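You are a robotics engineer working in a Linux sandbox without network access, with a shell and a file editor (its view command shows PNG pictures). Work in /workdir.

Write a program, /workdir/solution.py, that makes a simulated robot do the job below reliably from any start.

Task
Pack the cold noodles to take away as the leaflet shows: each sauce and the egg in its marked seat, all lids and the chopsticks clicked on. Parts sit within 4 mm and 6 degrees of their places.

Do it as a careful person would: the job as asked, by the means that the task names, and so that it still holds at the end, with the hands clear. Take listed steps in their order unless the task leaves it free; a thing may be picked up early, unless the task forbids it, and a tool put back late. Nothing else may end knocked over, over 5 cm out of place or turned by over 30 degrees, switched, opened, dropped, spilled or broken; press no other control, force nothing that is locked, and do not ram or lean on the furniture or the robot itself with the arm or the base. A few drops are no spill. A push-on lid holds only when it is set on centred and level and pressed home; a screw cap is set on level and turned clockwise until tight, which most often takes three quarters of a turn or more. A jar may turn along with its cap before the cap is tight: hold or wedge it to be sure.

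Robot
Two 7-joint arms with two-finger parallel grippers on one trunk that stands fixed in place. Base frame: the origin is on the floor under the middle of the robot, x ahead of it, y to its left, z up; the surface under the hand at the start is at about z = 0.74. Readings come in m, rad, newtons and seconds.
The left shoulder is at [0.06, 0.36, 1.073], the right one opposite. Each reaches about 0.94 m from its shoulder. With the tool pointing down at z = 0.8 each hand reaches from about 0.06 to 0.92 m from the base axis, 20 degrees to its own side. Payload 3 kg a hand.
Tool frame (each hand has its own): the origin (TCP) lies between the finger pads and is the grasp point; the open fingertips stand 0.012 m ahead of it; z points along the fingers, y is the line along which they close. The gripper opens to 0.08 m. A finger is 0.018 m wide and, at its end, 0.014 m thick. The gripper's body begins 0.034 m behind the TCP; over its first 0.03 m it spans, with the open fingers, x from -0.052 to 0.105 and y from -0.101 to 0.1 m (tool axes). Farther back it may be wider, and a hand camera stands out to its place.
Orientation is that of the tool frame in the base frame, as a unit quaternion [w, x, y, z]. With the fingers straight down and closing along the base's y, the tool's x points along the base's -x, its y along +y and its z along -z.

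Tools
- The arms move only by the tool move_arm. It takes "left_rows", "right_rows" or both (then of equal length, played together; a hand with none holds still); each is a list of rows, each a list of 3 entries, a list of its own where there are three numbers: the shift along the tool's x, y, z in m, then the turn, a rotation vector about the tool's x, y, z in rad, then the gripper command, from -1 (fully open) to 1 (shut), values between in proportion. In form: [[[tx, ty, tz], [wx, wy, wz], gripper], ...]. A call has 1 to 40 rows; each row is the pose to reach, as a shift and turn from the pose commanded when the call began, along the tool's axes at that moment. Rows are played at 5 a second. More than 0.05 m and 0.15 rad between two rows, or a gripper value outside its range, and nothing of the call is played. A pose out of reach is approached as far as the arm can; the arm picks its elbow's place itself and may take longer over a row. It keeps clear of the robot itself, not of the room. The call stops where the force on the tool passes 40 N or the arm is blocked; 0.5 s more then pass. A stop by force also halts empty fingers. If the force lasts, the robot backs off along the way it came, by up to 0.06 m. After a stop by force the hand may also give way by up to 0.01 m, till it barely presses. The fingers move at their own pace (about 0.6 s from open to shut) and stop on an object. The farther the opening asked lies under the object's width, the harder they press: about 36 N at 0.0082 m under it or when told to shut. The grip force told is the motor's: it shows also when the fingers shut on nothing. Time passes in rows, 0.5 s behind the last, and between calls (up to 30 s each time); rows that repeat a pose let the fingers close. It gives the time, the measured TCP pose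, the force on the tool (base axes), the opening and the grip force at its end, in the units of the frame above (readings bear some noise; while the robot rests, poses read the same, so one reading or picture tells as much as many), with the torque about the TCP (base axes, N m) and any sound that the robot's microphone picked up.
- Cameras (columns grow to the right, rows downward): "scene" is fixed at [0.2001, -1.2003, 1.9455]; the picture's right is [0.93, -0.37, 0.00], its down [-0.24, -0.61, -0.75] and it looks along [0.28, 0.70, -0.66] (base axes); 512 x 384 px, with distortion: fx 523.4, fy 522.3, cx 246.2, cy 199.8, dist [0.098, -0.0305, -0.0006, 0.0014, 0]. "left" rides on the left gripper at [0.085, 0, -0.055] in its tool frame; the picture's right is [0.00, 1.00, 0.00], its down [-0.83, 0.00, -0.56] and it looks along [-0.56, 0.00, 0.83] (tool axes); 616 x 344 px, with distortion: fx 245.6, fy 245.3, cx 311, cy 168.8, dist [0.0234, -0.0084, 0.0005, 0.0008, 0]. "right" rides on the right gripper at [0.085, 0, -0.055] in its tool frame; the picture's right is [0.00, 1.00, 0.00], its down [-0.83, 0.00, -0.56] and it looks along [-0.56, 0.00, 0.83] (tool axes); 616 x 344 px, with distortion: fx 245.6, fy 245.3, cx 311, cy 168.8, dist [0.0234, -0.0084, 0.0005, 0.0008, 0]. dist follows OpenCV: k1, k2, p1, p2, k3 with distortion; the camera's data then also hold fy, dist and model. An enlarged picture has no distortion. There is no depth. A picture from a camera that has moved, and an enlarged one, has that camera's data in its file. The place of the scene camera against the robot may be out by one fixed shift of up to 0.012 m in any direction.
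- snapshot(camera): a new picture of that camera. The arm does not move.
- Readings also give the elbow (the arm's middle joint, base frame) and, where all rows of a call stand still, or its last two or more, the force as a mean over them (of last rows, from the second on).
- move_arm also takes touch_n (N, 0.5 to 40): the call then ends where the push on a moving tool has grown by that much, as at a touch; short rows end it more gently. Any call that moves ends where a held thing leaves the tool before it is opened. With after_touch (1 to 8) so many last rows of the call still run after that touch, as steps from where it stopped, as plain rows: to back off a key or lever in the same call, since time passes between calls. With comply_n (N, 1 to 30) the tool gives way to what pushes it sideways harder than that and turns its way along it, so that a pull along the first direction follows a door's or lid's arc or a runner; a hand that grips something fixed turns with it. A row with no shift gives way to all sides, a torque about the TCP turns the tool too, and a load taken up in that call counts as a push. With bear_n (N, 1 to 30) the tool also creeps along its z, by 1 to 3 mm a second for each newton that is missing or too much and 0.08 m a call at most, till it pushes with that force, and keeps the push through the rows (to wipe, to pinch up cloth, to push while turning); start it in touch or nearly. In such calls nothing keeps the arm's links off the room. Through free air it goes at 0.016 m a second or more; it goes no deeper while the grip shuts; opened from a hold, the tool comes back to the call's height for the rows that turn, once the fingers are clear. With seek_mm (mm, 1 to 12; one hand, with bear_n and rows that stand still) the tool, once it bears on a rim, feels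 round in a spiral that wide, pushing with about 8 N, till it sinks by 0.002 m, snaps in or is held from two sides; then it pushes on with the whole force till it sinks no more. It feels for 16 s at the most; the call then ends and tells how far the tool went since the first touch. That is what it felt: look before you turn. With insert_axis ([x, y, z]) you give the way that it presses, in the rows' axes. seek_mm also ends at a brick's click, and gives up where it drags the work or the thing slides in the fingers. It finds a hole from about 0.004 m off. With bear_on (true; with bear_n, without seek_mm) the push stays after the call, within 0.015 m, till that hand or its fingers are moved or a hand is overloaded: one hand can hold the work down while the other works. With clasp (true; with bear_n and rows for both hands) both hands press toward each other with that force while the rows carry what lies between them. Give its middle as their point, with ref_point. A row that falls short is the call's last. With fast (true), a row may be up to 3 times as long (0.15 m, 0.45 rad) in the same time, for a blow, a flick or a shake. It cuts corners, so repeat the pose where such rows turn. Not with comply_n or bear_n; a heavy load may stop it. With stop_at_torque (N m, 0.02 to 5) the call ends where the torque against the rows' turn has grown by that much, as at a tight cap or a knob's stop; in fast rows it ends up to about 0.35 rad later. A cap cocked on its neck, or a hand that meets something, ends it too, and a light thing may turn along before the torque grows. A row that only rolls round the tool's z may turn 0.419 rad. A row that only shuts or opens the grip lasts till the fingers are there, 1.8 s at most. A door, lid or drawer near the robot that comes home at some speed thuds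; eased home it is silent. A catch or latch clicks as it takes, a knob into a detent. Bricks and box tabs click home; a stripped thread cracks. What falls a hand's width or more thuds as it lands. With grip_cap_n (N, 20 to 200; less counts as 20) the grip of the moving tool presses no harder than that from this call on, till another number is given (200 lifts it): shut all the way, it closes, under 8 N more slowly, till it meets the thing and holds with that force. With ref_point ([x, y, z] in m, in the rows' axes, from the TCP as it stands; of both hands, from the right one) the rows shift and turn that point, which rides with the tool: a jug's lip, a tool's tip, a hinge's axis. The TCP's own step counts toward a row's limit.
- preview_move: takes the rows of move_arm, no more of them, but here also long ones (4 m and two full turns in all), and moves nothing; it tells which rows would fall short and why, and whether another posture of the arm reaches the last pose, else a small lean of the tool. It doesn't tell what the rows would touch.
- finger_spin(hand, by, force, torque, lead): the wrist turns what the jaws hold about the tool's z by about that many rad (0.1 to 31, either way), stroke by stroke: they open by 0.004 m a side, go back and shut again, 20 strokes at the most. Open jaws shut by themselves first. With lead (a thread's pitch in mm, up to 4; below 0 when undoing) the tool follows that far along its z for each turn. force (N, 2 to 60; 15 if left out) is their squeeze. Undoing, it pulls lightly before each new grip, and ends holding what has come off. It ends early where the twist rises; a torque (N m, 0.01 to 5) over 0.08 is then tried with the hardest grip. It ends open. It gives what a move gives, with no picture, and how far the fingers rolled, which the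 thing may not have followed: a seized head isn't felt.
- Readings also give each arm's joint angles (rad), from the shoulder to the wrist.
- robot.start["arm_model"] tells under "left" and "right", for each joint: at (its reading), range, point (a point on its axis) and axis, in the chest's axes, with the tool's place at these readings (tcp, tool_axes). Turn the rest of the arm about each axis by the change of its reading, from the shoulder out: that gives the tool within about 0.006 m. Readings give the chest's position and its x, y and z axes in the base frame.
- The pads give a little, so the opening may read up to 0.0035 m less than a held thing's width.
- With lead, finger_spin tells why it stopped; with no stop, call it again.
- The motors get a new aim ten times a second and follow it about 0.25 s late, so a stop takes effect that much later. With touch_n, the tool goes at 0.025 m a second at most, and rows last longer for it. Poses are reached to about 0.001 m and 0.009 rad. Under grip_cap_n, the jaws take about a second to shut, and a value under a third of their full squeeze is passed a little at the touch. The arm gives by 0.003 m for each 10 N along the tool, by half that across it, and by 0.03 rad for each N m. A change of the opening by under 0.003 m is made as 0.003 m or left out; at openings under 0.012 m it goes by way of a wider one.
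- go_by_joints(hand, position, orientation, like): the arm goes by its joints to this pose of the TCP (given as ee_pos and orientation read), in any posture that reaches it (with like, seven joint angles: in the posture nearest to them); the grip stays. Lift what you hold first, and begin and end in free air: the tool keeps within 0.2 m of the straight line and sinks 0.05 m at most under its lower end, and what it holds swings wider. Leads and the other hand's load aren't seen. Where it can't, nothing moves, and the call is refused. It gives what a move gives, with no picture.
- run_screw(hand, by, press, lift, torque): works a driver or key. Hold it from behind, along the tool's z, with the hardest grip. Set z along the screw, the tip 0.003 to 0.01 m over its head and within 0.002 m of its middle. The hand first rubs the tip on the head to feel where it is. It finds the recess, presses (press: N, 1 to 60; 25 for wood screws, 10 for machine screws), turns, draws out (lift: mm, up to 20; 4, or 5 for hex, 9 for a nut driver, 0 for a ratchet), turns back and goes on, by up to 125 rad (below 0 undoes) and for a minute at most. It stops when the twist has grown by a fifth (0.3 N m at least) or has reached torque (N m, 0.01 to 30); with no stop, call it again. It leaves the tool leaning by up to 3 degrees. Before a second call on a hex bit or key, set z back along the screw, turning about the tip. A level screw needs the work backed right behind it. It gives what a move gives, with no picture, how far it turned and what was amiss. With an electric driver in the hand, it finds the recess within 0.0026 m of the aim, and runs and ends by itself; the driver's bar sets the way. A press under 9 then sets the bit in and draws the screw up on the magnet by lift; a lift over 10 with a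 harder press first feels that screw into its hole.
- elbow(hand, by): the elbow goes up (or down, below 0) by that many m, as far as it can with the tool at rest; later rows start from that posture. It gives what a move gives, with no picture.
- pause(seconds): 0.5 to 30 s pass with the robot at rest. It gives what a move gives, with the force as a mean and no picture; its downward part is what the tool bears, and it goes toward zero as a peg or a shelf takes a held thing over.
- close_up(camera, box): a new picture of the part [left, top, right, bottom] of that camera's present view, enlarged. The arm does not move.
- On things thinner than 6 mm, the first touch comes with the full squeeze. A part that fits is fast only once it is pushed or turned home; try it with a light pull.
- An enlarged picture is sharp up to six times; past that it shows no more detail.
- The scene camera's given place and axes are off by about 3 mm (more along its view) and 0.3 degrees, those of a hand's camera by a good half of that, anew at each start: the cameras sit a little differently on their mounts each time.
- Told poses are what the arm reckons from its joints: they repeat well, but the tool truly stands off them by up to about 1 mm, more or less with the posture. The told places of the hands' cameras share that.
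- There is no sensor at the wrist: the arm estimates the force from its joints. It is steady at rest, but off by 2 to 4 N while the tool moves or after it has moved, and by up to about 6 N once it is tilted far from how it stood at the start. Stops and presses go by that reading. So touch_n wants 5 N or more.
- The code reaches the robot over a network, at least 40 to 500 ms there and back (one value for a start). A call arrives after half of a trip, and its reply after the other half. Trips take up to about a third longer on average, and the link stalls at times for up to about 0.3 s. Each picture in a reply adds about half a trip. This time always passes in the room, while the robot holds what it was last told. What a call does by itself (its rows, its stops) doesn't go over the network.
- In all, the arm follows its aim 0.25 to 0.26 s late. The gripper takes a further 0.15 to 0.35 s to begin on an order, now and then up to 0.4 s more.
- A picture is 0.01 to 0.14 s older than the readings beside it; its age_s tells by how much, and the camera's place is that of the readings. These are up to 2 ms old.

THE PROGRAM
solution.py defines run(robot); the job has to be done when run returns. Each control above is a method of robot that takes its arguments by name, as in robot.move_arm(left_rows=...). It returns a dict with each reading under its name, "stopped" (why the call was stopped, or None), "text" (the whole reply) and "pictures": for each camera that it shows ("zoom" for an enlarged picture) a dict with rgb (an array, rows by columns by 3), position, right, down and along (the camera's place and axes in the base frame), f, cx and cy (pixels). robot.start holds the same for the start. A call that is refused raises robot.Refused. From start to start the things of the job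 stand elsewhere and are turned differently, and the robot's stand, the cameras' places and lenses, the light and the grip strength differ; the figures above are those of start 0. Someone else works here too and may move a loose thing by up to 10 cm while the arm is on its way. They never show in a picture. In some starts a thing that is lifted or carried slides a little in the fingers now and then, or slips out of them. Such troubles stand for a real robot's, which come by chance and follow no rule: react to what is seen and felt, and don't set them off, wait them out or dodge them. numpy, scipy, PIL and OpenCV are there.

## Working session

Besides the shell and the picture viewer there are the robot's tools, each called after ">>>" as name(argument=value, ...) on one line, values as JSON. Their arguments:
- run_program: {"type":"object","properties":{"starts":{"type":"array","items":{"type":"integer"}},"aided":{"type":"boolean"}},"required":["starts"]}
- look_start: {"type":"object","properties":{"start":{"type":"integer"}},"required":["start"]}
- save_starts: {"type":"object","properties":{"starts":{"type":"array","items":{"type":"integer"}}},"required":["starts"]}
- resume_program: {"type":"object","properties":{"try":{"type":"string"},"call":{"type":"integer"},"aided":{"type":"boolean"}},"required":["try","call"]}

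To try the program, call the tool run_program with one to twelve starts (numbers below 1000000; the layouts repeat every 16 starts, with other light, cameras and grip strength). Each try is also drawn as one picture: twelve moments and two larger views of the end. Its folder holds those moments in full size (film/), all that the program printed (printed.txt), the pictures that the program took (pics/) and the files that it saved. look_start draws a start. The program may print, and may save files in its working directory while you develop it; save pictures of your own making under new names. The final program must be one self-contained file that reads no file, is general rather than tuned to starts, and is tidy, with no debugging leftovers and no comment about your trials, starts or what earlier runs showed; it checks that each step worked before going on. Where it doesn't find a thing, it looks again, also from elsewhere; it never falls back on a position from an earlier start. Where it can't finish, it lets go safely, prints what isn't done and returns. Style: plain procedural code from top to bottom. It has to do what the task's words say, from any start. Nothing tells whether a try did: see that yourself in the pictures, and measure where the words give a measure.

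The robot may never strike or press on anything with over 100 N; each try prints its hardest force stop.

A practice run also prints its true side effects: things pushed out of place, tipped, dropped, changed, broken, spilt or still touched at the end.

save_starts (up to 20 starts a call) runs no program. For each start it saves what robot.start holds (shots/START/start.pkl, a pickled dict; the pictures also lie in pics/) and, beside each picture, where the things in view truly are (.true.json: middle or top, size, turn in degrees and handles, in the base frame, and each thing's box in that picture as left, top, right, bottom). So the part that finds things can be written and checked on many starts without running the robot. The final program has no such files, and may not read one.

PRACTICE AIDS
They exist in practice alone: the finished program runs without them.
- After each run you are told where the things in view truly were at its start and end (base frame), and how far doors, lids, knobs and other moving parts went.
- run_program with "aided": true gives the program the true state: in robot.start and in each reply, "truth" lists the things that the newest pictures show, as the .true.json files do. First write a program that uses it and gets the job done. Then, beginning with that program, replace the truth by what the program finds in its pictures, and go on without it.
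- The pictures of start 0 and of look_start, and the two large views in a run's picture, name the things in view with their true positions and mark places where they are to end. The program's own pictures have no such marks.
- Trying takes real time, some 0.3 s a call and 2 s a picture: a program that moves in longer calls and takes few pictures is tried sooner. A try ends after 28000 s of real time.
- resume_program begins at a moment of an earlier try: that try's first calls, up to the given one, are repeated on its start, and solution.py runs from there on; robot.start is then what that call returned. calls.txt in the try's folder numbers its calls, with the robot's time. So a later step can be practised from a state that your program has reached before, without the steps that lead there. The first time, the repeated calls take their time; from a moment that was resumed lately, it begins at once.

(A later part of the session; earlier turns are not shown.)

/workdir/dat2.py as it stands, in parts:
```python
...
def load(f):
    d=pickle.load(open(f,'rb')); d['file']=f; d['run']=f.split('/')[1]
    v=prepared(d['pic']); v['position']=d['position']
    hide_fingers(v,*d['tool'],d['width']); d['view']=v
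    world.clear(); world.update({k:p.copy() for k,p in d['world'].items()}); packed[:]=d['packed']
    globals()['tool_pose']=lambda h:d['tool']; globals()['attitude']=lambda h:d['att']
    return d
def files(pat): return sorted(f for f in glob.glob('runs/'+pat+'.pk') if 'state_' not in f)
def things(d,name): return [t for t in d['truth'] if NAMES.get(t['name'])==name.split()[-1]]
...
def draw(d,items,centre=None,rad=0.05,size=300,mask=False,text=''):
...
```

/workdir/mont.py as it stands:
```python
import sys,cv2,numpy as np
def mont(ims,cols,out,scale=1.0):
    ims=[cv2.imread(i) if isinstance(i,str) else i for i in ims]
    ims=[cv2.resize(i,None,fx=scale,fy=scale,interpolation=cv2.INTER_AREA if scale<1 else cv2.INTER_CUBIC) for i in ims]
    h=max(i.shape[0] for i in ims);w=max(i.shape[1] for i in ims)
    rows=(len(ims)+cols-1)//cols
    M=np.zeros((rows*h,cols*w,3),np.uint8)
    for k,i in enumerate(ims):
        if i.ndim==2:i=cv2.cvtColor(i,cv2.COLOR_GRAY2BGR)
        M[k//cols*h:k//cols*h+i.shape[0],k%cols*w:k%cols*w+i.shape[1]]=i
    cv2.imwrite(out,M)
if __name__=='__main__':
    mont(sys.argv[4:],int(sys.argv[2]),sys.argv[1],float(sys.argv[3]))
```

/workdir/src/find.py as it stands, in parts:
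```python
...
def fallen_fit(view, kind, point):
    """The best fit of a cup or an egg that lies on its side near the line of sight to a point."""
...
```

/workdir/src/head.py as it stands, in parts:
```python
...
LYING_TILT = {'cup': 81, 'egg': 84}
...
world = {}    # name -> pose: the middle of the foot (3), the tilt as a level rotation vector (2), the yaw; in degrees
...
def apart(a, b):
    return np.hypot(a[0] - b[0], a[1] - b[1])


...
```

>>> run_program(starts=[101,102,103,104,105,106,107,108], aided=true)

```text
start 101: the program ran to its end; ended at 225 s after 86 calls; force stops 0; side effects: none; picture: runs/038_start101/film.png
truly, at the start (base frame, m): takeaway bowl middle [0.742, 0.063, 0.771], turned -112.0 degrees; sauce insert middle [0.644, 0.274, 0.748], turned -93.0 degrees; chilli oil cup middle [0.69, -0.185, 0.755], turned -88.0 degrees; vinegar cup middle [0.738, -0.295, 0.755], turned -102.0 degrees; sesame paste cup middle [0.712, -0.099, 0.755], turned -94.0 degrees; tea egg middle [0.794, -0.091, 0.771], turned -74.0 degrees; cup lid middle [0.575, -0.09, 0.744], turned -94.0 degrees; cup lid middle [0.598, -0.183, 0.744], turned -97.0 degrees; cup lid middle [0.611, -0.272, 0.744], turned -58.0 degrees; dome lid middle [0.831, 0.269, 0.775], turned -91.0 degrees; chopstick pack middle [0.601, 0.055, 0.757], turned -90.0 degrees; chopstick rest middle [0.601, 0.05, 0.746], turned -90.0 degrees
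truly, at the end (base frame, m): takeaway bowl middle [0.742, 0.063, 0.771], turned -112.0 degrees; sauce insert middle [0.742, 0.063, 0.8], turned -90.0 degrees; chilli oil cup middle [0.619, 0.257, 0.761], turned -148.0 degrees; vinegar cup middle [0.738, -0.295, 0.755], turned -102.0 degrees; sesame paste cup middle [0.712, -0.099, 0.755], turned -94.0 degrees; tea egg middle [0.794, -0.091, 0.771], turned -74.0 degrees; cup lid middle [0.575, -0.09, 0.744], turned -94.0 degrees; cup lid middle [0.598, -0.183, 0.744], turned -97.0 degrees; cup lid middle [0.611, -0.272, 0.744], turned -58.0 degrees; dome lid middle [0.831, 0.269, 0.775], turned -91.0 degrees; chopstick pack middle [0.601, 0.055, 0.757], turned -90.0 degrees
packed 1 t=225 cpu=79 | ins0.0 !!chi224.3 dz-50 t81 !!vin330.0 dz-56 !!ses191.7 dz-56 !!egg148.7 dz-52 !!dom224.4 dz-57 !!cho314.2 dz-102 | topple chi [ 0.69 -0.18] dir 294; survey(chilli)@38; survey(chilli)@68

start 102: the program ran to its end; ended at 365 s after 175 calls; force stops 0; side effects: none; picture: runs/038_start102/film.png
truly, at the start (base frame, m): takeaway bowl middle [0.732, 0.04, 0.771], turned -91.0 degrees; sauce insert middle [0.644, 0.275, 0.748], turned -81.0 degrees; chilli oil cup middle [0.719, -0.167, 0.755], turned -114.0 degrees; vinegar cup middle [0.816, -0.282, 0.755], turned -80.0 degrees; sesame paste cup middle [0.73, -0.084, 0.755], turned -100.0 degrees; tea egg middle [0.863, -0.125, 0.771], turned -86.0 degrees; cup lid middle [0.578, -0.083, 0.744], turned -100.0 degrees; cup lid middle [0.587, -0.177, 0.744], turned -78.0 degrees; cup lid middle [0.647, -0.307, 0.744], turned -83.0 degrees; dome lid middle [0.829, 0.271, 0.775], turned -85.0 degrees; chopstick pack middle [0.603, 0.065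, 0.757], turned -90.0 degrees; chopstick rest middle [0.603, 0.06, 0.746], turned -90.0 degrees
truly, at the end (base frame, m): takeaway bowl middle [0.732, 0.04, 0.771], turned -91.0 degrees; sauce insert middle [0.731, 0.039, 0.8], turned -90.0 degrees; chilli oil cup middle [0.761, 0.07, 0.811], turned -74.0 degrees; vinegar cup middle [0.761, 0.008, 0.811], turned 27.0 degrees; sesame paste cup middle [0.702, 0.069, 0.811], turned 144.0 degrees; tea egg middle [0.875, -0.193, 0.76], turned 153.0 degrees; cup lid middle [0.578, -0.083, 0.744], turned -100.0 degrees; cup lid middle [0.587, -0.177, 0.744], turned -78.0 degrees; cup lid middle [0.647, -0.307, 0.744], turned -83.0 degrees; dome lid middle [0.829, 0.271, 0.775], turned -85.0 degrees; chopstick pack middle [0.603, 0.065, 0.757], turned -90.0 degrees
packed 4 t=364 cpu=57 | ins1.4 chi1.3 vin1.3 ses0.8 !!egg266.6 dz-63 t84 !!dom250.5 dz-57 y5 !!cho305.8 dz-102 y-5 | topple vin [ 0.8  -0.25] dir 220; survey(vinegar)@53; survey(vinegar)@76; nograsp vinegar; go_over(vinegar)@81; survey(vinegar)@81; topple egg [ 0.88 -0.18] dir 247; survey(egg)@136; nograsp egg; go_over(egg)@142; survey(egg)@142; nograsp egg; go_over(egg)@145; survey(egg)@145; nograsp egg; go_over(egg)@147; survey(egg)@147; nograsp egg; go_over(egg)@149; survey(egg)@149; nograsp egg; go_over(egg)@154; survey(egg)@154; nograsp egg; go_over(egg)@157; survey(egg)@157; nograsp egg; go_over(egg)@162; survey(egg)@162; nograsp egg; go_over(egg)@168; survey(egg)@168

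start 103: the program ran to its end; ended at 273 s after 142 calls; force stops 0; side effects: none; picture: runs/038_start103/film.png
truly, at the start (base frame, m): takeaway bowl middle [0.786, 0.043, 0.771], turned -90.0 degrees; sauce insert middle [0.637, 0.284, 0.748], turned -93.0 degrees; chilli oil cup middle [0.774, -0.163, 0.755], turned -59.0 degrees; vinegar cup middle [0.819, -0.299, 0.755], turned -60.0 degrees; sesame paste cup middle [0.719, -0.086, 0.755], turned -95.0 degrees; tea egg middle [0.863, -0.132, 0.771], turned -70.0 degrees; cup lid middle [0.584, -0.088, 0.744], turned -86.0 degrees; cup lid middle [0.575, -0.17, 0.744], turned -93.0 degrees; cup lid middle [0.683, -0.251, 0.744], turned -76.0 degrees; dome lid middle [0.826, 0.248, 0.775], turned -93.0 degrees; chopstick pack middle [0.597, 0.056, 0.757], turned -81.0 degrees; chopstick rest middle [0.598, 0.051, 0.746], turned -81.0 degrees; egg stand middle [0.863, -0.132, 0.747], turned -70.0 degrees
truly, at the end (base frame, m): takeaway bowl middle [0.786, 0.043, 0.771], turned -90.0 degrees; sauce insert middle [0.787, 0.043, 0.8], turned -90.0 degrees; chilli oil cup middle [0.817, 0.073, 0.811], turned 20.0 degrees; vinegar cup middle [0.817, 0.013, 0.811], turned 56.0 degrees; sesame paste cup middle [0.757, 0.072, 0.811], turned -128.0 degrees; tea egg middle [0.671, -0.085, 0.759], turned 13.0 degrees; cup lid middle [0.584, -0.088, 0.744], turned -86.0 degrees; cup lid middle [0.575, -0.17, 0.744], turned -93.0 degrees; cup lid middle [0.683, -0.251, 0.744], turned -76.0 degrees; dome lid middle [0.826, 0.248, 0.775], turned -93.0 degrees; chopstick pack middle [0.597, 0.056, 0.757], turned -81.0 degrees
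packed 4 t=273 cpu=32 | ins1.0 chi0.4 vin0.4 ses0.8 !!egg130.8 dz-64 t102 !!dom208.9 dz-57 y-3 !!cho298.8 dz-102 y12 | topple chi [ 0.77 -0.16] dir 143; survey(chilli)@37; topple egg [ 0.82 -0.19] dir 120; survey(egg)@105; survey(egg)@121; nograsp egg; go_over(egg)@124; survey(egg)@124; nograsp egg; go_over(egg)@126; survey(egg)@126; nograsp egg; go_over(egg)@128; survey(egg)@128; nograsp egg; go_over(egg)@130; survey(egg)@130; nograsp egg; go_over(egg)@132; survey(egg)@132; nograsp egg; go_over(egg)@134; survey(egg)@134; nograsp egg; go_over(egg)@136; survey(egg)@136

start 104: the program ran to its end; ended at 216 s after 93 calls; force stops 0; side effects: none; picture: runs/038_start104/film.png
truly, at the start (base frame, m): takeaway bowl middle [0.761, 0.045, 0.771], turned -101.0 degrees; sauce insert middle [0.659, 0.268, 0.748], turned -67.0 degrees; chilli oil cup middle [0.726, -0.16, 0.755], turned -98.0 degrees; vinegar cup middle [0.782, -0.236, 0.755], turned -61.0 degrees; sesame paste cup middle [0.739, -0.091, 0.755], turned -89.0 degrees; tea egg middle [0.815, -0.126, 0.771], turned -88.0 degrees; cup lid middle [0.588, -0.089, 0.744], turned -95.0 degrees; cup lid middle [0.642, -0.18, 0.744], turned -73.0 degrees; cup lid middle [0.633, -0.279, 0.744], turned -86.0 degrees; dome lid middle [0.864, 0.294, 0.775], turned -77.0 degrees; chopstick pack middle [0.594, 0.059, 0.757], turned -99.0 degrees; chopstick rest middle [0.593, 0.055, 0.746], turned -99.0 degrees
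truly, at the end (base frame, m): takeaway bowl middle [0.761, 0.045, 0.771], turned -101.0 degrees; sauce insert middle [0.761, 0.044, 0.8], turned -91.0 degrees; chilli oil cup middle [0.621, 0.258, 0.761], turned 9.0 degrees; vinegar cup middle [0.782, -0.236, 0.755], turned -61.0 degrees; sesame paste cup middle [0.739, -0.091, 0.755], turned -89.0 degrees; tea egg middle [0.815, -0.126, 0.771], turned -88.0 degrees; cup lid middle [0.588, -0.089, 0.744], turned -95.0 degrees; cup lid middle [0.642, -0.18, 0.744], turned -73.0 degrees; cup lid middle [0.633, -0.279, 0.744], turned -86.0 degrees; dome lid middle [0.864, 0.294, 0.775], turned -77.0 degrees; chopstick pack middle [0.594, 0.059, 0.757], turned -99.0 degrees
packed 1 t=215 cpu=66 | ins1.0 !!chi251.3 dz-50 t81 !!vin249.9 dz-56 !!ses165.4 dz-56 !!egg164.1 dz-52 !!dom269.5 dz-57 y14 !!cho357.9 dz-102 y-22 | topple chi [ 0.7  -0.18] dir 164; survey(chilli)@36; survey(chilli)@56; nograsp chilli; go_over(chilli)@61; survey(chilli)@61; nograsp chilli; go_over(chilli)@65; survey(chilli)@65; nograsp chilli; go_over(chilli)@69; survey(chilli)@69; nograsp chilli; go_over(chilli)@73; survey(chilli)@73; nograsp chilli; go_over(chilli)@77; survey(chilli)@77; nograsp chilli; go_over(chilli)@81; survey(chilli)@81; nograsp chilli; go_over(chilli)@85; survey(chilli)@85

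start 105: the program ran to its end; ended at 312 s after 112 calls; force stops 0; side effects: none; picture: runs/038_start105/film.png
truly, at the start (base frame, m): takeaway bowl middle [0.775, 0.078, 0.771], turned -85.0 degrees; sauce insert middle [0.641, 0.285, 0.748], turned -77.0 degrees; chilli oil cup middle [0.775, -0.178, 0.755], turned -103.0 degrees; vinegar cup middle [0.76, -0.256, 0.755], turned -77.0 degrees; sesame paste cup middle [0.694, -0.076, 0.755], turned -102.0 degrees; tea egg middle [0.801, -0.087, 0.771], turned -104.0 degrees; cup lid middle [0.607, -0.088, 0.744], turned -70.0 degrees; cup lid middle [0.599, -0.165, 0.744], turned -84.0 degrees; cup lid middle [0.68, -0.321, 0.744], turned -77.0 degrees; dome lid middle [0.841, 0.3, 0.775], turned -87.0 degrees; chopstick pack middle [0.605, 0.066, 0.757], turned -99.0 degrees; chopstick rest middle [0.604, 0.061, 0.746], turned -99.0 degrees
truly, at the end (base frame, m): takeaway bowl middle [0.775, 0.078, 0.771], turned -85.0 degrees; sauce insert middle [0.775, 0.077, 0.8], turned -90.0 degrees; chilli oil cup middle [0.62, 0.261, 0.761], turned -176.0 degrees; vinegar cup middle [0.76, -0.256, 0.755], turned -77.0 degrees; sesame paste cup middle [0.694, -0.076, 0.755], turned -102.0 degrees; tea egg middle [0.801, -0.087, 0.771], turned -104.0 degrees; cup lid middle [0.607, -0.088, 0.744], turned -70.0 degrees; cup lid middle [0.599, -0.165, 0.744], turned -84.0 degrees; cup lid middle [0.68, -0.321, 0.744], turned -77.0 degrees; dome lid middle [0.841, 0.3, 0.775], turned -87.0 degrees; chopstick pack middle [0.605, 0.066, 0.757], turned -99.0 degrees
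packed 1 t=310 cpu=79 | ins1.0 !!chi240.7 dz-50 t81 !!vin306.6 dz-56 !!ses189.8 dz-56 !!egg145.4 dz-52 !!dom231.6 dz-57 y3 !!cho332.3 dz-102 y-12 | topple chi [ 0.77 -0.16] dir 141; survey(chilli)@36; go_over(chilli)@49; survey(chilli)@49; survey(chilli)@72; nograsp chilli; go_over(chilli)@84; survey(chilli)@84; nograsp chilli; go_over(chilli)@88; survey(chilli)@88; nograsp chilli; go_over(chilli)@92; survey(chilli)@92; nograsp chilli; go_over(chilli)@96; survey(chilli)@96; nograsp chilli; go_over(chilli)@100; survey(chilli)@100; nograsp chilli; go_over(chilli)@104; survey(chilli)@104

start 106: the program ran to its end; ended at 392 s after 187 calls; force stops 0; side effects: none; picture: runs/038_start106/film.png
truly, at the start (base frame, m): takeaway bowl middle [0.778, 0.06, 0.771], turned -89.0 degrees; sauce insert middle [0.666, 0.293, 0.748], turned -105.0 degrees; chilli oil cup middle [0.701, -0.154, 0.755], turned -93.0 degrees; vinegar cup middle [0.722, -0.237, 0.755], turned -103.0 degrees; sesame paste cup middle [0.756, -0.059, 0.755], turned -90.0 degrees; tea egg middle [0.8, -0.143, 0.771], turned -63.0 degrees; cup lid middle [0.628, -0.097, 0.744], turned -86.0 degrees; cup lid middle [0.597, -0.184, 0.744], turned -95.0 degrees; cup lid middle [0.595, -0.291, 0.744], turned -115.0 degrees; dome lid middle [0.871, 0.297, 0.775], turned -75.0 degrees; chopstick pack middle [0.63, 0.06, 0.757], turned -102.0 degrees; chopstick rest middle [0.629, 0.055, 0.746], turned -102.0 degrees
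truly, at the end (base frame, m): takeaway bowl middle [0.778, 0.06, 0.771], turned -89.0 degrees; sauce insert middle [0.778, 0.059, 0.8], turned -90.0 degrees; chilli oil cup middle [0.808, 0.089, 0.811], turned -44.0 degrees; vinegar cup middle [0.807, 0.03, 0.811], turned -43.0 degrees; sesame paste cup middle [0.749, 0.09, 0.811], turned 178.0 degrees; tea egg middle [0.847, -0.116, 0.759], turned 71.0 degrees; cup lid middle [0.628, -0.097, 0.744], turned -86.0 degrees; cup lid middle [0.597, -0.184, 0.744], turned -95.0 degrees; cup lid middle [0.595, -0.291, 0.744], turned -115.0 degrees; dome lid middle [0.871, 0.297, 0.775], turned -75.0 degrees; chopstick pack middle [0.63, 0.06, 0.757], turned -102.0 degrees
packed 4 t=391 cpu=72 | ins1.0 chi0.4 vin1.0 ses1.5 !!egg175.7 dz-64 t102 !!dom254.6 dz-57 y15 !!cho338.0 dz-102 y-27 | go_over(insert)@12; survey(insert)@12; topple vin [ 0.69 -0.24] dir 333; survey(vinegar)@62; slip@81; survey(vinegar)@81; topple egg [ 0.86 -0.11] dir 195; survey(egg)@132; nograsp egg; go_over(egg)@149; survey(egg)@149; nograsp egg; go_over(egg)@155; survey(egg)@155; nograsp egg; go_over(egg)@159; survey(egg)@159; nograsp egg; go_over(egg)@163; survey(egg)@163; nograsp egg; go_over(egg)@167; survey(egg)@167; nograsp egg; go_over(egg)@171; survey(egg)@171; nograsp egg; go_over(egg)@175; survey(egg)@175; nograsp egg; go_over(egg)@179; survey(egg)@179

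start 107: the program ran to its end; ended at 487 s after 206 calls; force stops 0; side effects: none; picture: runs/038_start107/film.png
truly, at the start (base frame, m): takeaway bowl middle [0.759, 0.061, 0.771], turned -79.0 degrees; sauce insert middle [0.629, 0.256, 0.748], turned -90.0 degrees; chilli oil cup middle [0.696, -0.168, 0.755], turned -72.0 degrees; vinegar cup middle [0.824, -0.274, 0.755], turned -53.0 degrees; sesame paste cup middle [0.698, -0.08, 0.755], turned -95.0 degrees; tea egg middle [0.798, -0.101, 0.771], turned -106.0 degrees; cup lid middle [0.59, -0.094, 0.744], turned -102.0 degrees; cup lid middle [0.578, -0.176, 0.744], turned -91.0 degrees; cup lid middle [0.609, -0.277, 0.744], turned -76.0 degrees; dome lid middle [0.83, 0.287, 0.775], turned -85.0 degrees; chopstick pack middle [0.597, 0.066, 0.757], turned -84.0 degrees; chopstick rest middle [0.597, 0.061, 0.746], turned -84.0 degrees; egg stand middle [0.798, -0.101, 0.747], turned -106.0 degrees
truly, at the end (base frame, m): takeaway bowl middle [0.759, 0.061, 0.771], turned -79.0 degrees; sauce insert middle [0.759, 0.061, 0.8], turned -90.0 degrees; chilli oil cup middle [0.789, 0.09, 0.811], turned -8.0 degrees; vinegar cup middle [0.789, 0.03, 0.811], turned 70.0 degrees; sesame paste cup middle [0.729, 0.09, 0.811], turned 174.0 degrees; tea egg middle [0.62, 0.25, 0.76], turned -161.0 degrees; cup lid middle [0.59, -0.094, 0.744], turned -102.0 degrees; cup lid middle [0.578, -0.176, 0.744], turned -91.0 degrees; cup lid middle [0.609, -0.277, 0.744], turned -76.0 degrees; dome lid middle [0.83, 0.287, 0.775], turned -85.0 degrees; chopstick pack middle [0.597, 0.066, 0.757], turned -84.0 degrees
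packed 4 t=485 cpu=44 | ins0.0 chi0.8 vin1.3 ses0.8 !!egg244.5 dz-63 t84 !!dom236.9 dz-57 y5 !!cho321.1 dz-102 | topple ses [ 0.69 -0.08] dir 239; survey(sesame)@73; survey(sesame)@95; topple egg [ 0.74 -0.15] dir 286; survey(egg)@131; survey(egg)@150; pick_up(egg)@159; survey(egg)@159; pick_up(egg)@167; survey(egg)@167; pick_up(egg)@179; survey(egg)@179; nograsp egg; go_over(egg)@182; survey(egg)@182; nograsp egg; go_over(egg)@184; survey(egg)@184; pick_up(egg)@191; survey(egg)@191; pick_up(egg)@199; survey(egg)@199

start 108: the program ran to its end; ended at 545 s after 251 calls; force stops 0; side effects: none; picture: runs/038_start108/film.png
truly, at the start (base frame, m): takeaway bowl middle [0.778, 0.085, 0.771], turned -91.0 degrees; sauce insert middle [0.661, 0.269, 0.748], turned -79.0 degrees; chilli oil cup middle [0.792, -0.055, 0.755], turned -61.0 degrees; vinegar cup middle [0.689, -0.222, 0.755], turned -72.0 degrees; sesame paste cup middle [0.713, -0.122, 0.755], turned -91.0 degrees; tea egg middle [0.804, -0.168, 0.771], turned -57.0 degrees; cup lid middle [0.644, -0.09, 0.744], turned -82.0 degrees; cup lid middle [0.597, -0.168, 0.744], turned -83.0 degrees; cup lid middle [0.674, -0.316, 0.744], turned -61.0 degrees; dome lid middle [0.847, 0.282, 0.775], turned -93.0 degrees; chopstick pack middle [0.65, 0.052, 0.757], turned -90.0 degrees; chopstick rest middle [0.65, 0.047, 0.746], turned -90.0 degrees
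truly, at the end (base frame, m): takeaway bowl middle [0.778, 0.085, 0.771], turned -91.0 degrees; sauce insert middle [0.778, 0.086, 0.8], turned -90.0 degrees; chilli oil cup middle [0.808, 0.117, 0.811], turned -93.0 degrees; vinegar cup middle [0.808, 0.055, 0.811], turned -12.0 degrees; sesame paste cup middle [0.749, 0.116, 0.811], turned -40.0 degrees; tea egg middle [0.659, 0.194, 0.759], turned 50.0 degrees; cup lid middle [0.644, -0.09, 0.744], turned -82.0 degrees; cup lid middle [0.597, -0.168, 0.744], turned -83.0 degrees; cup lid middle [0.674, -0.316, 0.744], turned -61.0 degrees; dome lid middle [0.847, 0.282, 0.775], turned -93.0 degrees; chopstick pack middle [0.65, 0.052, 0.757], turned -89.0 degrees
packed 4 t=544 cpu=66 | ins1.0 chi1.3 vin1.3 ses0.8 !!egg164.1 dz-64 t102 !!dom208.7 dz-57 y-3 !!cho302.8 dz-102 y4 | pick_up(insert)@13; survey(insert)@13; topple vin [ 0.65 -0.22] dir 323; survey(vinegar)@64; slip@81; survey(vinegar)@81; topple egg [ 0.84 -0.22] dir 148; survey(egg)@131; go_over(egg)@145; survey(egg)@145; go_over(egg)@159; survey(egg)@159; survey(egg)@183; slip@197; set_down(egg)@197; survey(egg)@197; pick_up(egg)@210; survey(egg)@210; go_over(egg)@220; survey(egg)@220; pick_up(egg)@233; survey(egg)@233; go_over(egg)@244; survey(egg)@244
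```

```bash
cd /workdir && ls runs/038_start101 | head -30; grep -v "survey \(insert\|dome\|chop\|.* lid\|bowl\)" runs/038_start101/log.txt | sed -n '20,140p' | cut -c1-220
```

```text
001_survey.pk
002_go_over.pk
003_pick_up.pk
004_set_down.pk
005_sits_in_place.pk
006_survey.pk
007_survey.pk
008_survey.pk
009_survey.pk
010_go_over.pk
011_go_over.pk
012_pick_up.pk
013_survey.pk
014_survey.pk
015_survey.pk
016_survey.pk
017_survey.pk
018_survey.pk
calls.txt
film
film.png
log.txt
pics
printed.txt
solution.py
state_007.pk
state_049.pk
  in_fingers insert change [ 1.9  0.7  1.1 -0.2  0.   0.1] err [ 1.1 -0.2  0.7] dyaw -0.3 tilt 0/0 w 0.0451 28.1
  locate bowl [0.7429 0.0635 0.74   0.     0.     0.    ] err [0.9 0.5 0. ] dyaw 0.0 tilt 0/0
   move True call 22 off [ 0.2 -0.5  2. ] [-0.3 -0.2] F [-1.7, -1.2, 6.2]
   fingers 0.0540 0.0541 0.2
  set_down insert True call 24
 look 5 sits_in_place left call 25 t 41.4
  locate bowl [0.7429 0.0645 0.74   0.     0.     0.    ] err [0.9 1.5 0. ] dyaw 0.0 tilt 0/0
  locate insert [  0.7432   0.0635   0.7928   0.       0.     -90.3461] err [1.2 0.5 0.8] dyaw -0.3 tilt 0/0
  sits insert True [ 0.2 -0.9  0.8  0.   0.  -0.3]
   move True call 30 off [0.4 0.2 0.4] [ 0.2 -0.1] F [-2.1, 1.0, -1.1]
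   fingers 0.0400 0.0444 22.0
   move True call 36 off [ 0.1  0.1 -0.6] [-0.1  0. ] F [-3.8, 0.1, -3.3]
   fingers 0.0640 0.0635 0.1
NOTE topple chi [ 0.69 -0.18] dir 294
NOTE survey(chilli)@38
 look 6 survey right call 41 t 78.2
 look 7 survey right call 43 t 82.6
 look 8 survey right call 45 t 97.0
 look 9 survey left call 49 t 112.7
  survey egg [ 0.791 -0.092  0.744  0.     0.     0.   ] err [-3.2 -1.   0.1] dyaw 0.0 tilt 0/0
  survey chilli [ 0.705 -0.195  0.74   0.     0.     0.   ] err [ 5.7 -8.5 -6. ] dyaw 0.0 tilt 0/82
  survey vinegar [ 0.735 -0.294  0.74   0.     0.     0.   ] err [-2.9  0.5  0. ] dyaw 0.0 tilt 0/0
  survey sesame [ 0.709 -0.099  0.74   0.     0.     0.   ] err [-2.7 -0.1  0. ] dyaw 0.0 tilt 0/0
=== PACK chilli call 49
 grasp chilli {'cost': 0.29, 'hand': 'right', 'goal': [0.77, 0.09, 0.8, 0.0, 0.0, 0.0], 'take': [98, 20], 'put': [210, 20], 'offset': 0, 'wide': 0.06}
 look 10 go_over right call 53 t 124.9
  locate chilli [  0.6926  -0.1753   0.7582  72.2986  36.5227 -63.1987] err [-6.4 11.7 12.2] dyaw 0.0 tilt 81/82
 grasp chilli {'cost': 0.66, 'hand': 'right', 'goal': [0.62, 0.24, 0.75, -66.0, 0.0, 90.0], 'take': [116.8, 20.0], 'put': [-90.0, 35.0], 'offset': 0.0, 'wide': 0.06}
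 look 11 go_over right call 57 t 130.5
  locate chilli [  0.693   -0.1752   0.7582  70.6963  39.5352 -60.785 ] err [-6.  11.8 12.2] dyaw 0.0 tilt 81/82
  go_over chilli True call 57
   move True call 58 off [0.3 0.2 0.5] [0.3 0.2] F [-1.0, 0.4, 0.4]
 look 12 pick_up right call 59 t 132.6
  locate chilli [  0.6932  -0.175    0.7582  70.852   39.2555 -61.0113] err [-5.8 12.  12.2] dyaw 0.0 tilt 81/82
   move True call 60 off [-0.2  0.1  0.3] [-0.   0.2] F [-2.4, 0.6, 0.6]
   fingers 0.0400 0.0446 22.8
  pick_up chilli True call 61
   move True call 66 off [ 0.  -0.1  1.6] [-0.4 -0.4] F [-1.7, 2.5, 0.5]
   fingers 0.0520 0.0517 0.1
NOTE survey(chilli)@68
 look 13 survey right call 71 t 161.4
 look 14 survey right call 73 t 165.7
 look 15 survey right call 75 t 182.8
 look 16 survey left call 78 t 195.7
 look 17 survey left call 80 t 206.0
 look 18 survey left call 82 t 214.7
Stopped, not found: chilli. Not done: chilli, vinegar, sesame, egg, dome, chopsticks
ins0.0 !!chi224.3 dz-50 t81 !!vin330.0 dz-56 !!ses191.7 dz-56 !!egg148.7 dz-52 !!dom224.4 dz-57 !!cho314.2 dz-102
```

```bash
cd /workdir && grep -v "survey \(insert\|dome\|chop\|.* lid\|bowl\|vin\|ses\|egg\)" runs/038_start104/log.txt | sed -n '20,70p' | cut -c1-260
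```

```text
   fingers 0.0540 0.054 0.0
  set_down insert True call 23
 look 5 sits_in_place left call 24 t 41.9
  locate bowl [0.7617 0.0455 0.74   0.     0.     0.    ] err [0.7 0.5 0. ] dyaw 0.0 tilt 0/0
  locate insert [  0.7616   0.0452   0.7922   0.       0.     -90.4335] err [0.6 1.2 0.2] dyaw 0.6 tilt 0/0
  sits insert True [-0.1 -0.3  0.2  0.   0.  -0.4]
   move True call 28 off [-0.1 -0.6 -0.4] [0.1 0.1] F [1.2, 1.1, 0.0]
   fingers 0.0400 0.0446 19.1
   move True call 34 off [0.8 0.2 1. ] [-0.2  0.1] F [0.2, 0.6, 2.8]
   fingers 0.0640 0.0642 0.0
NOTE topple chi [ 0.7  -0.18] dir 164
NOTE survey(chilli)@36
 look 6 survey left call 40 t 81.3
 look 7 survey left call 42 t 86.0
  survey chilli [  0.706  -0.178   0.758 -19.45  -78.63  166.106] err [14.5 -3.4 12.2] dyaw 0.0 tilt 81/81
=== PACK chilli call 42
 grasp chilli {'cost': 0.39, 'hand': 'right', 'goal': [0.62, 0.24, 0.75, -66.0, 0.0, 90.0], 'take': [-13.89, 20.0], 'put': [-90.0, 35.0], 'offset': 0.0, 'wide': 0.06}
 look 8 go_over right call 46 t 108.6
  locate chilli [  0.7044  -0.1777   0.7582 -21.2174 -78.1717 164.8146] err [13.4 -2.7 12.2] dyaw 0.0 tilt 81/81
  go_over chilli True call 46
   move True call 47 off [-0.1 -0.3 -0.1] [ 0.  -0.4] F [0.0, 1.3, -0.3]
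 look 9 pick_up right call 48 t 110.8
  locate chilli [  0.7047  -0.1774   0.7582 -19.5215 -78.6124 166.0541] err [13.7 -2.4 12.2] dyaw 0.0 tilt 81/81
   move True call 49 off [-0.2 -0.5 -0.6] [-0.1  0.2] F [-0.5, 1.5, 0.5]
   fingers 0.0400 0.0448 19.3
  pick_up chilli True call 50
   move True call 54 off [0.4 0.4 0.4] [-0.3 -0.5] F [-1.2, 0.0, 1.2]
   fingers 0.0520 0.0519 0.1
NOTE survey(chilli)@56
 look 10 survey right call 59 t 136.3
 look 11 survey right call 61 t 140.8
  survey chilli [0.81  0.104 0.74  0.    0.    0.   ] err [ 188.5 -154.4   -6. ] dyaw 0.0 tilt 0/81
 grasp chilli None
NOTE nograsp chilli
  go_over chilli False call 61
NOTE go_over(chilli)@61
NOTE survey(chilli)@61
 look 12 survey right call 63 t 146.4
 look 13 survey right call 65 t 151.1
  survey chilli [0.809 0.104 0.74  0.    0.    0.   ] err [ 187.6 -153.5   -6. ] dyaw 0.0 tilt 0/81
 grasp chilli None
NOTE nograsp chilli
  go_over chilli False call 65
NOTE go_over(chilli)@65
NOTE survey(chilli)@65
 look 14 survey right call 67 t 156.4
 look 15 survey right call 69 t 160.8
  survey chilli [0.81  0.104 0.74  0.    0.    0.   ] err [ 188.6 -154.2   -6. ] dyaw 0.0 tilt 0/81
 grasp chilli None
NOTE nograsp chilli
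  go_over chilli False call 69
```

```bash
cd /workdir && for d in runs/0[0-3][0-9]_start*; do [ -f $d/log.txt ] || continue; grep -q "topple" $d/log.txt && continue; awk -v d=$d '/=== PACK/{n=$3 ($4=="lid"?"lid":"")} /left the/{print d, n; s=1; k=n} s&&/^  (survey|locate)/&&index($0,$2)&&$2==k{print "    ",$0; s=0}' $d/log.txt | cut -c1-150; done; ls -d runs/*_start* | wc -l; grep -l "PACK chopsticks" runs/*/log.txt | wc -l
```

```text
runs/022_start13 
runs/022_start16 
runs/022_start16 
runs/022_start16 
runs/022_start16 
runs/022_start19 
runs/026_start24 insert
       survey insert [  0.708   0.333   0.74    0.      0.    293.133] err [-2.1 -2.1  0. ] dyaw 0.1 tilt 0/0
runs/026_start24 chillilid
runs/026_start27 chopsticks
       survey chopsticks [ 0.863  0.063  0.748  0.     0.    86.359] err [  99.     4.1 -107.3] dyaw 0.4 tilt 0/0
runs/026_start28 chopsticks
       survey chopsticks [  0.871   0.143   0.745   0.      0.    103.024] err [  94.2   55.2 -108.7] dyaw 0.0 tilt 0/0
runs/026_start31 vinegarlid
runs/026_start31 dome
       survey dome [ 0.833  0.265  0.74   0.     0.    90.278] err [-1.3 -3.4  0. ] dyaw -0.7 tilt 0/0
runs/031_start36 vinegarlid
runs/031_start41 sesame
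       survey sesame [ 0.684 -0.07   0.74   0.     0.     0.   ] err [-1.1 -0.5  0. ] dyaw 0.0 tilt 0/0
runs/035_start43 insert
       survey insert [  0.632   0.256   0.74    0.      0.    270.96 ] err [-1.5 -0.8  0. ] dyaw -0.0 tilt 0/0
runs/035_start43 insert
       survey insert [  0.628   0.261   0.74    0.      0.    269.449] err [-2.6 -0.9  0. ] dyaw 0.4 tilt 0/0
runs/035_start48 sesame
       survey sesame [ 0.732 -0.086  0.74   0.     0.     0.   ] err [-2.6 -1.  -6. ] dyaw 0.0 tilt 0/81
runs/035_start51 vinegar
       survey vinegar [ 0.698 -0.272  0.74   0.     0.     0.   ] err [ 2.5 -2.9  0. ] dyaw 0.0 tilt 0/0
runs/035_start61 insert
       survey insert [  0.642   0.323   0.74    0.      0.    262.378] err [-2.4 -0.5  0. ] dyaw -0.6 tilt 0/0
runs/035_start61 egg
       survey egg [ 0.813 -0.11   0.744  0.     0.     0.   ] err [-0.8 -2.   0.2] dyaw 0.0 tilt 0/0
runs/035_start61 dome
       survey dome [ 0.81   0.224  0.74   0.     0.    91.495] err [-1.8 -1.5  0. ] dyaw -0.5 tilt 0/0
106
35
```

```bash
cd /workdir && cat dat2.py; grep -v "survey \(insert\|dome\|chop\|.* lid\|bowl\|vin\|ses\|chi\)" runs/038_start103/log.txt | sed -n '/topple egg/,+32p' | cut -c1-230
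```

```text
import pickle,glob,os,sys,numpy as np,cv2
exec(''.join(open('src/%s.py'%n).read() for n in ('head','see','find','motion','plan','job')))
from mont import mont
np.set_printoptions(suppress=True,linewidth=200,precision=4)
NAMES={'takeaway bowl':'bowl','sauce insert':'insert','chilli oil cup':'chilli','vinegar cup':'vinegar','sesame paste cup':'sesame','tea egg':'egg','dome lid':'dome','chopstick pack':'chopsticks','cup lid':'lid','egg stand':'stand','chopstick rest':'rest'}
def tfoot(t): return np.array(t['centre'])-UP*t['size'][2]/2
def load(f):
    d=pickle.load(open(f,'rb')); d['file']=f; d['run']=f.split('/')[1]
    v=prepared(d['pic']); v['position']=d['position']
    hide_fingers(v,*d['tool'],d['width']); d['view']=v
    world.clear(); world.update({k:p.copy() for k,p in d['world'].items()}); packed[:]=d['packed']
    globals()['tool_pose']=lambda h:d['tool']; globals()['attitude']=lambda h:d['att']
    return d
def files(pat): return sorted(f for f in glob.glob('runs/'+pat+'.pk') if 'state_' not in f)
def things(d,name): return [t for t in d['truth'] if NAMES.get(t['name'])==name.split()[-1]]
def tpose(t): return np.array([*tfoot(t),0,0,t['yaw']])
def nearest(d,name,p=None):
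    c=things(d,name); p=world[name] if p is None else p
    return min(c,key=lambda t:np.linalg.norm(tfoot(t)-p[:3])) if c else None
def draw(d,items,centre=None,rad=0.05,size=300,mask=False,text=''):
    v=d['view']; im=v['rgb'][:,:,::-1].copy()
    if mask: im[v['free']<.5]//=2
    if centre is None: x0,y0,k,W,H=0,0,1.0,616,344
    else:
        c=project(v,np.array(centre)); r=v['f']*rad/((centre-v['position'])@v['along']); k=size/2/r; x0,y0=c-r; W=H=size
    im=cv2.warpAffine(im,np.array([[k,0,-x0*k],[0,k,-y0*k]]),(W,H),flags=cv2.INTER_CUBIC)
    im=np.clip(im*(110/max(40,im.mean())),0,255).astype(np.uint8)
    for kind,pose,col in items:
        T=turned(pose); o=outline_seen(v,kind,pose)
        for p in (project(v,pose[:3]+T.apply(o[:,:3]))-[x0,y0])*k: cv2.circle(im,(int(round(p[0]*4)),int(round(p[1]*4))),3,col,-1,cv2.LINE_AA,2)
    cv2.putText(im,d['run'][9:]+' '+os.path.basename(d['file'])[:9]+' '+text,(2,12),0,0.4,(0,255,255),1)
    return im
NOTE topple egg [ 0.82 -0.19] dir 120
NOTE survey(egg)@105
 look 19 survey right call 108 t 209.6
  survey egg [  0.826  -0.206   0.758 -70.606 -45.506 122.802] err [  9.  -21.   24.8] dyaw 0.0 tilt 84/84
=== PACK egg call 108
 grasp egg {'cost': 0.09, 'hand': 'right', 'goal': [0.67, -0.12, 0.75, -69.0, 0.0, 90.0], 'take': [122.8, 20.0], 'put': [90.0, 5.0], 'offset': 0.0, 'wide': 0.06}
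 look 20 go_over right call 111 t 219.1
  locate egg [  0.8328  -0.2089   0.7578 -70.3328 -45.9271 123.1445] err [ 15.8 -23.9  24.8] dyaw 0.0 tilt 84/84
  go_over egg True call 111
   move True call 112 off [0.3 0.1 0.2] [-0.2  0. ] F [-1.1, 0.1, 2.2]
 look 21 pick_up right call 113 t 220.8
  locate egg [  0.8328  -0.2088   0.7578 -70.0416 -46.37   123.5059] err [ 15.8 -23.8  24.8] dyaw 0.0 tilt 84/84
   move True call 114 off [-0.7 -0.2  0.1] [-0.1  0.4] F [-0.3, 0.3, 0.1]
   fingers 0.0370 0.0391 8.0
  pick_up egg True call 115
   move True call 119 off [ 0.7 -0.5  0.9] [-0.1  0. ] F [-1.6, -1.8, 1.9]
   fingers 0.0480 0.048 0.2
NOTE survey(egg)@121
 look 22 survey right call 124 t 242.9
  survey egg [  0.674  -0.112   0.758 -83.075 -12.43   98.51 ] err [  2.6 -26.6  25.8] dyaw 0.0 tilt 84/102
 grasp egg None
NOTE nograsp egg
  go_over egg False call 124
NOTE go_over(egg)@124
NOTE survey(egg)@124
 look 23 survey right call 126 t 246.4
  survey egg [  0.673  -0.112   0.758 -82.775 -14.296  99.799] err [  2.5 -26.8  25.8] dyaw 0.0 tilt 84/102
 grasp egg None
NOTE nograsp egg
  go_over egg False call 126
NOTE go_over(egg)@126
NOTE survey(egg)@126
 look 24 survey right call 128 t 249.9
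```

```bash
cd /workdir && cat > k60.py <<'E'
exec(open('dat2.py').read())
ims=[]
for f in files('03[678]_*/*_go_over')+files('03[678]_*/*_pick_up'):
    d=load(f)
    if d['name']!='egg': continue
    T=things(d,'egg')
    if not T or T[0]['tilt']<45: continue
    t=T[0]; v=d['view']; c=np.array(t['centre'])
    el=np.degrees(np.arctan2(v['position'][2]-c[2],apart(v['position'],c)))
    if el>58: continue
    res=[];items=[]
    for tl,col in ((84,(0,255,0)),(102,(255,0,255))):
        LYING_TILT['egg']=tl
        s,p=fallen_fit(v,'egg',c); res.append('%d: %.2f y%.0f'%(tl,s,p[5])); items.append(('egg',p,col))
    print(f[5:],'el %.0f'%el,'true',t['tilt'],res,'was %.0f'%world['egg'][5])
    ims.append(draw(d,items,c,0.045,260,text=str(t['tilt'])))
mont(ims[:20],5,'m.png')
E
python k60.py
```

```text
037_start73/023_go_over.pk el 56 true 102 ['84: 0.39 y137', '102: 0.62 y-44'] was -51
037_start74/030_go_over.pk el 55 true 102 ['84: 0.65 y178', '102: 0.94 y176'] was 9
037_start74/034_go_over.pk el 56 true 102 ['84: 0.64 y-6', '102: 1.00 y179'] was 8
037_start74/045_go_over.pk el 56 true 84 ['84: 1.00 y143', '102: 0.69 y147'] was -13
037_start74/050_go_over.pk el 55 true 84 ['84: 0.75 y142', '102: 0.67 y144'] was 127
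037_start74/054_go_over.pk el 55 true 84 ['84: 1.00 y-175', '102: 0.67 y-173'] was 9
037_start80/030_go_over.pk el 55 true 69 ['84: 0.34 y-152', '102: 0.48 y-149'] was -0
037_start84/022_go_over.pk el 55 true 84 ['84: 0.83 y-139', '102: 0.65 y-136'] was -132
038_start107/029_go_over.pk el 42 true 84 ['84: 0.59 y85', '102: 0.43 y-97'] was 91
038_start107/032_go_over.pk el 42 true 84 ['84: 0.67 y86', '102: 0.46 y-96'] was 90
038_start107/035_go_over.pk el 41 true 84 ['84: 0.63 y91', '102: 0.49 y-96'] was 81
038_start107/036_go_over.pk el 40 true 84 ['84: 0.71 y86', '102: 0.53 y-97'] was 91
038_start107/041_go_over.pk el 42 true 84 ['84: 0.67 y91', '102: 0.50 y-96'] was 90
038_start107/044_go_over.pk el 40 true 84 ['84: 0.65 y91', '102: 0.46 y-97'] was 94
038_start108/029_go_over.pk el 53 true 102 ['84: 0.63 y-26', '102: 1.00 y154'] was 152
038_start108/033_go_over.pk el 53 true 102 ['84: 0.63 y-30', '102: 1.00 y153'] was 153
038_start108/037_go_over.pk el 53 true 102 ['84: 0.58 y148', '102: 1.00 y154'] was 153
038_start108/040_go_over.pk el 40 true 84 ['84: 0.38 y83', '102: 0.31 y-97'] was 82
037_start80/031_pick_up.pk el 51 true 69 ['84: 0.25 y153', '102: 0.21 y154'] was 0
037_start84/023_pick_up.pk el 51 true 84 ['84: 0.76 y-135', '102: 0.52 y-131'] was -135
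038_start107/030_pick_up.pk el 36 true 84 ['84: 0.65 y-96', '102: 0.32 y-97'] was 84
038_start107/033_pick_up.pk el 35 true 84 ['84: 0.51 y83', '102: 0.33 y98'] was 91
038_start107/037_pick_up.pk el 35 true 84 ['84: 0.56 y93', '102: 0.31 y-97'] was 86
038_start107/042_pick_up.pk el 35 true 84 ['84: 0.56 y84', '102: 0.38 y-97'] was 85
038_start107/045_pick_up.pk el 36 true 84 ['84: 0.56 y-96', '102: 0.33 y-81'] was 85
038_start108/038_pick_up.pk el 48 true 102 ['84: 0.57 y155', '102: 0.87 y154'] was 148
038_start108/041_pick_up.pk el 34 true 84 ['84: 0.35 y81', '102: 0.20 y98'] was 83
```

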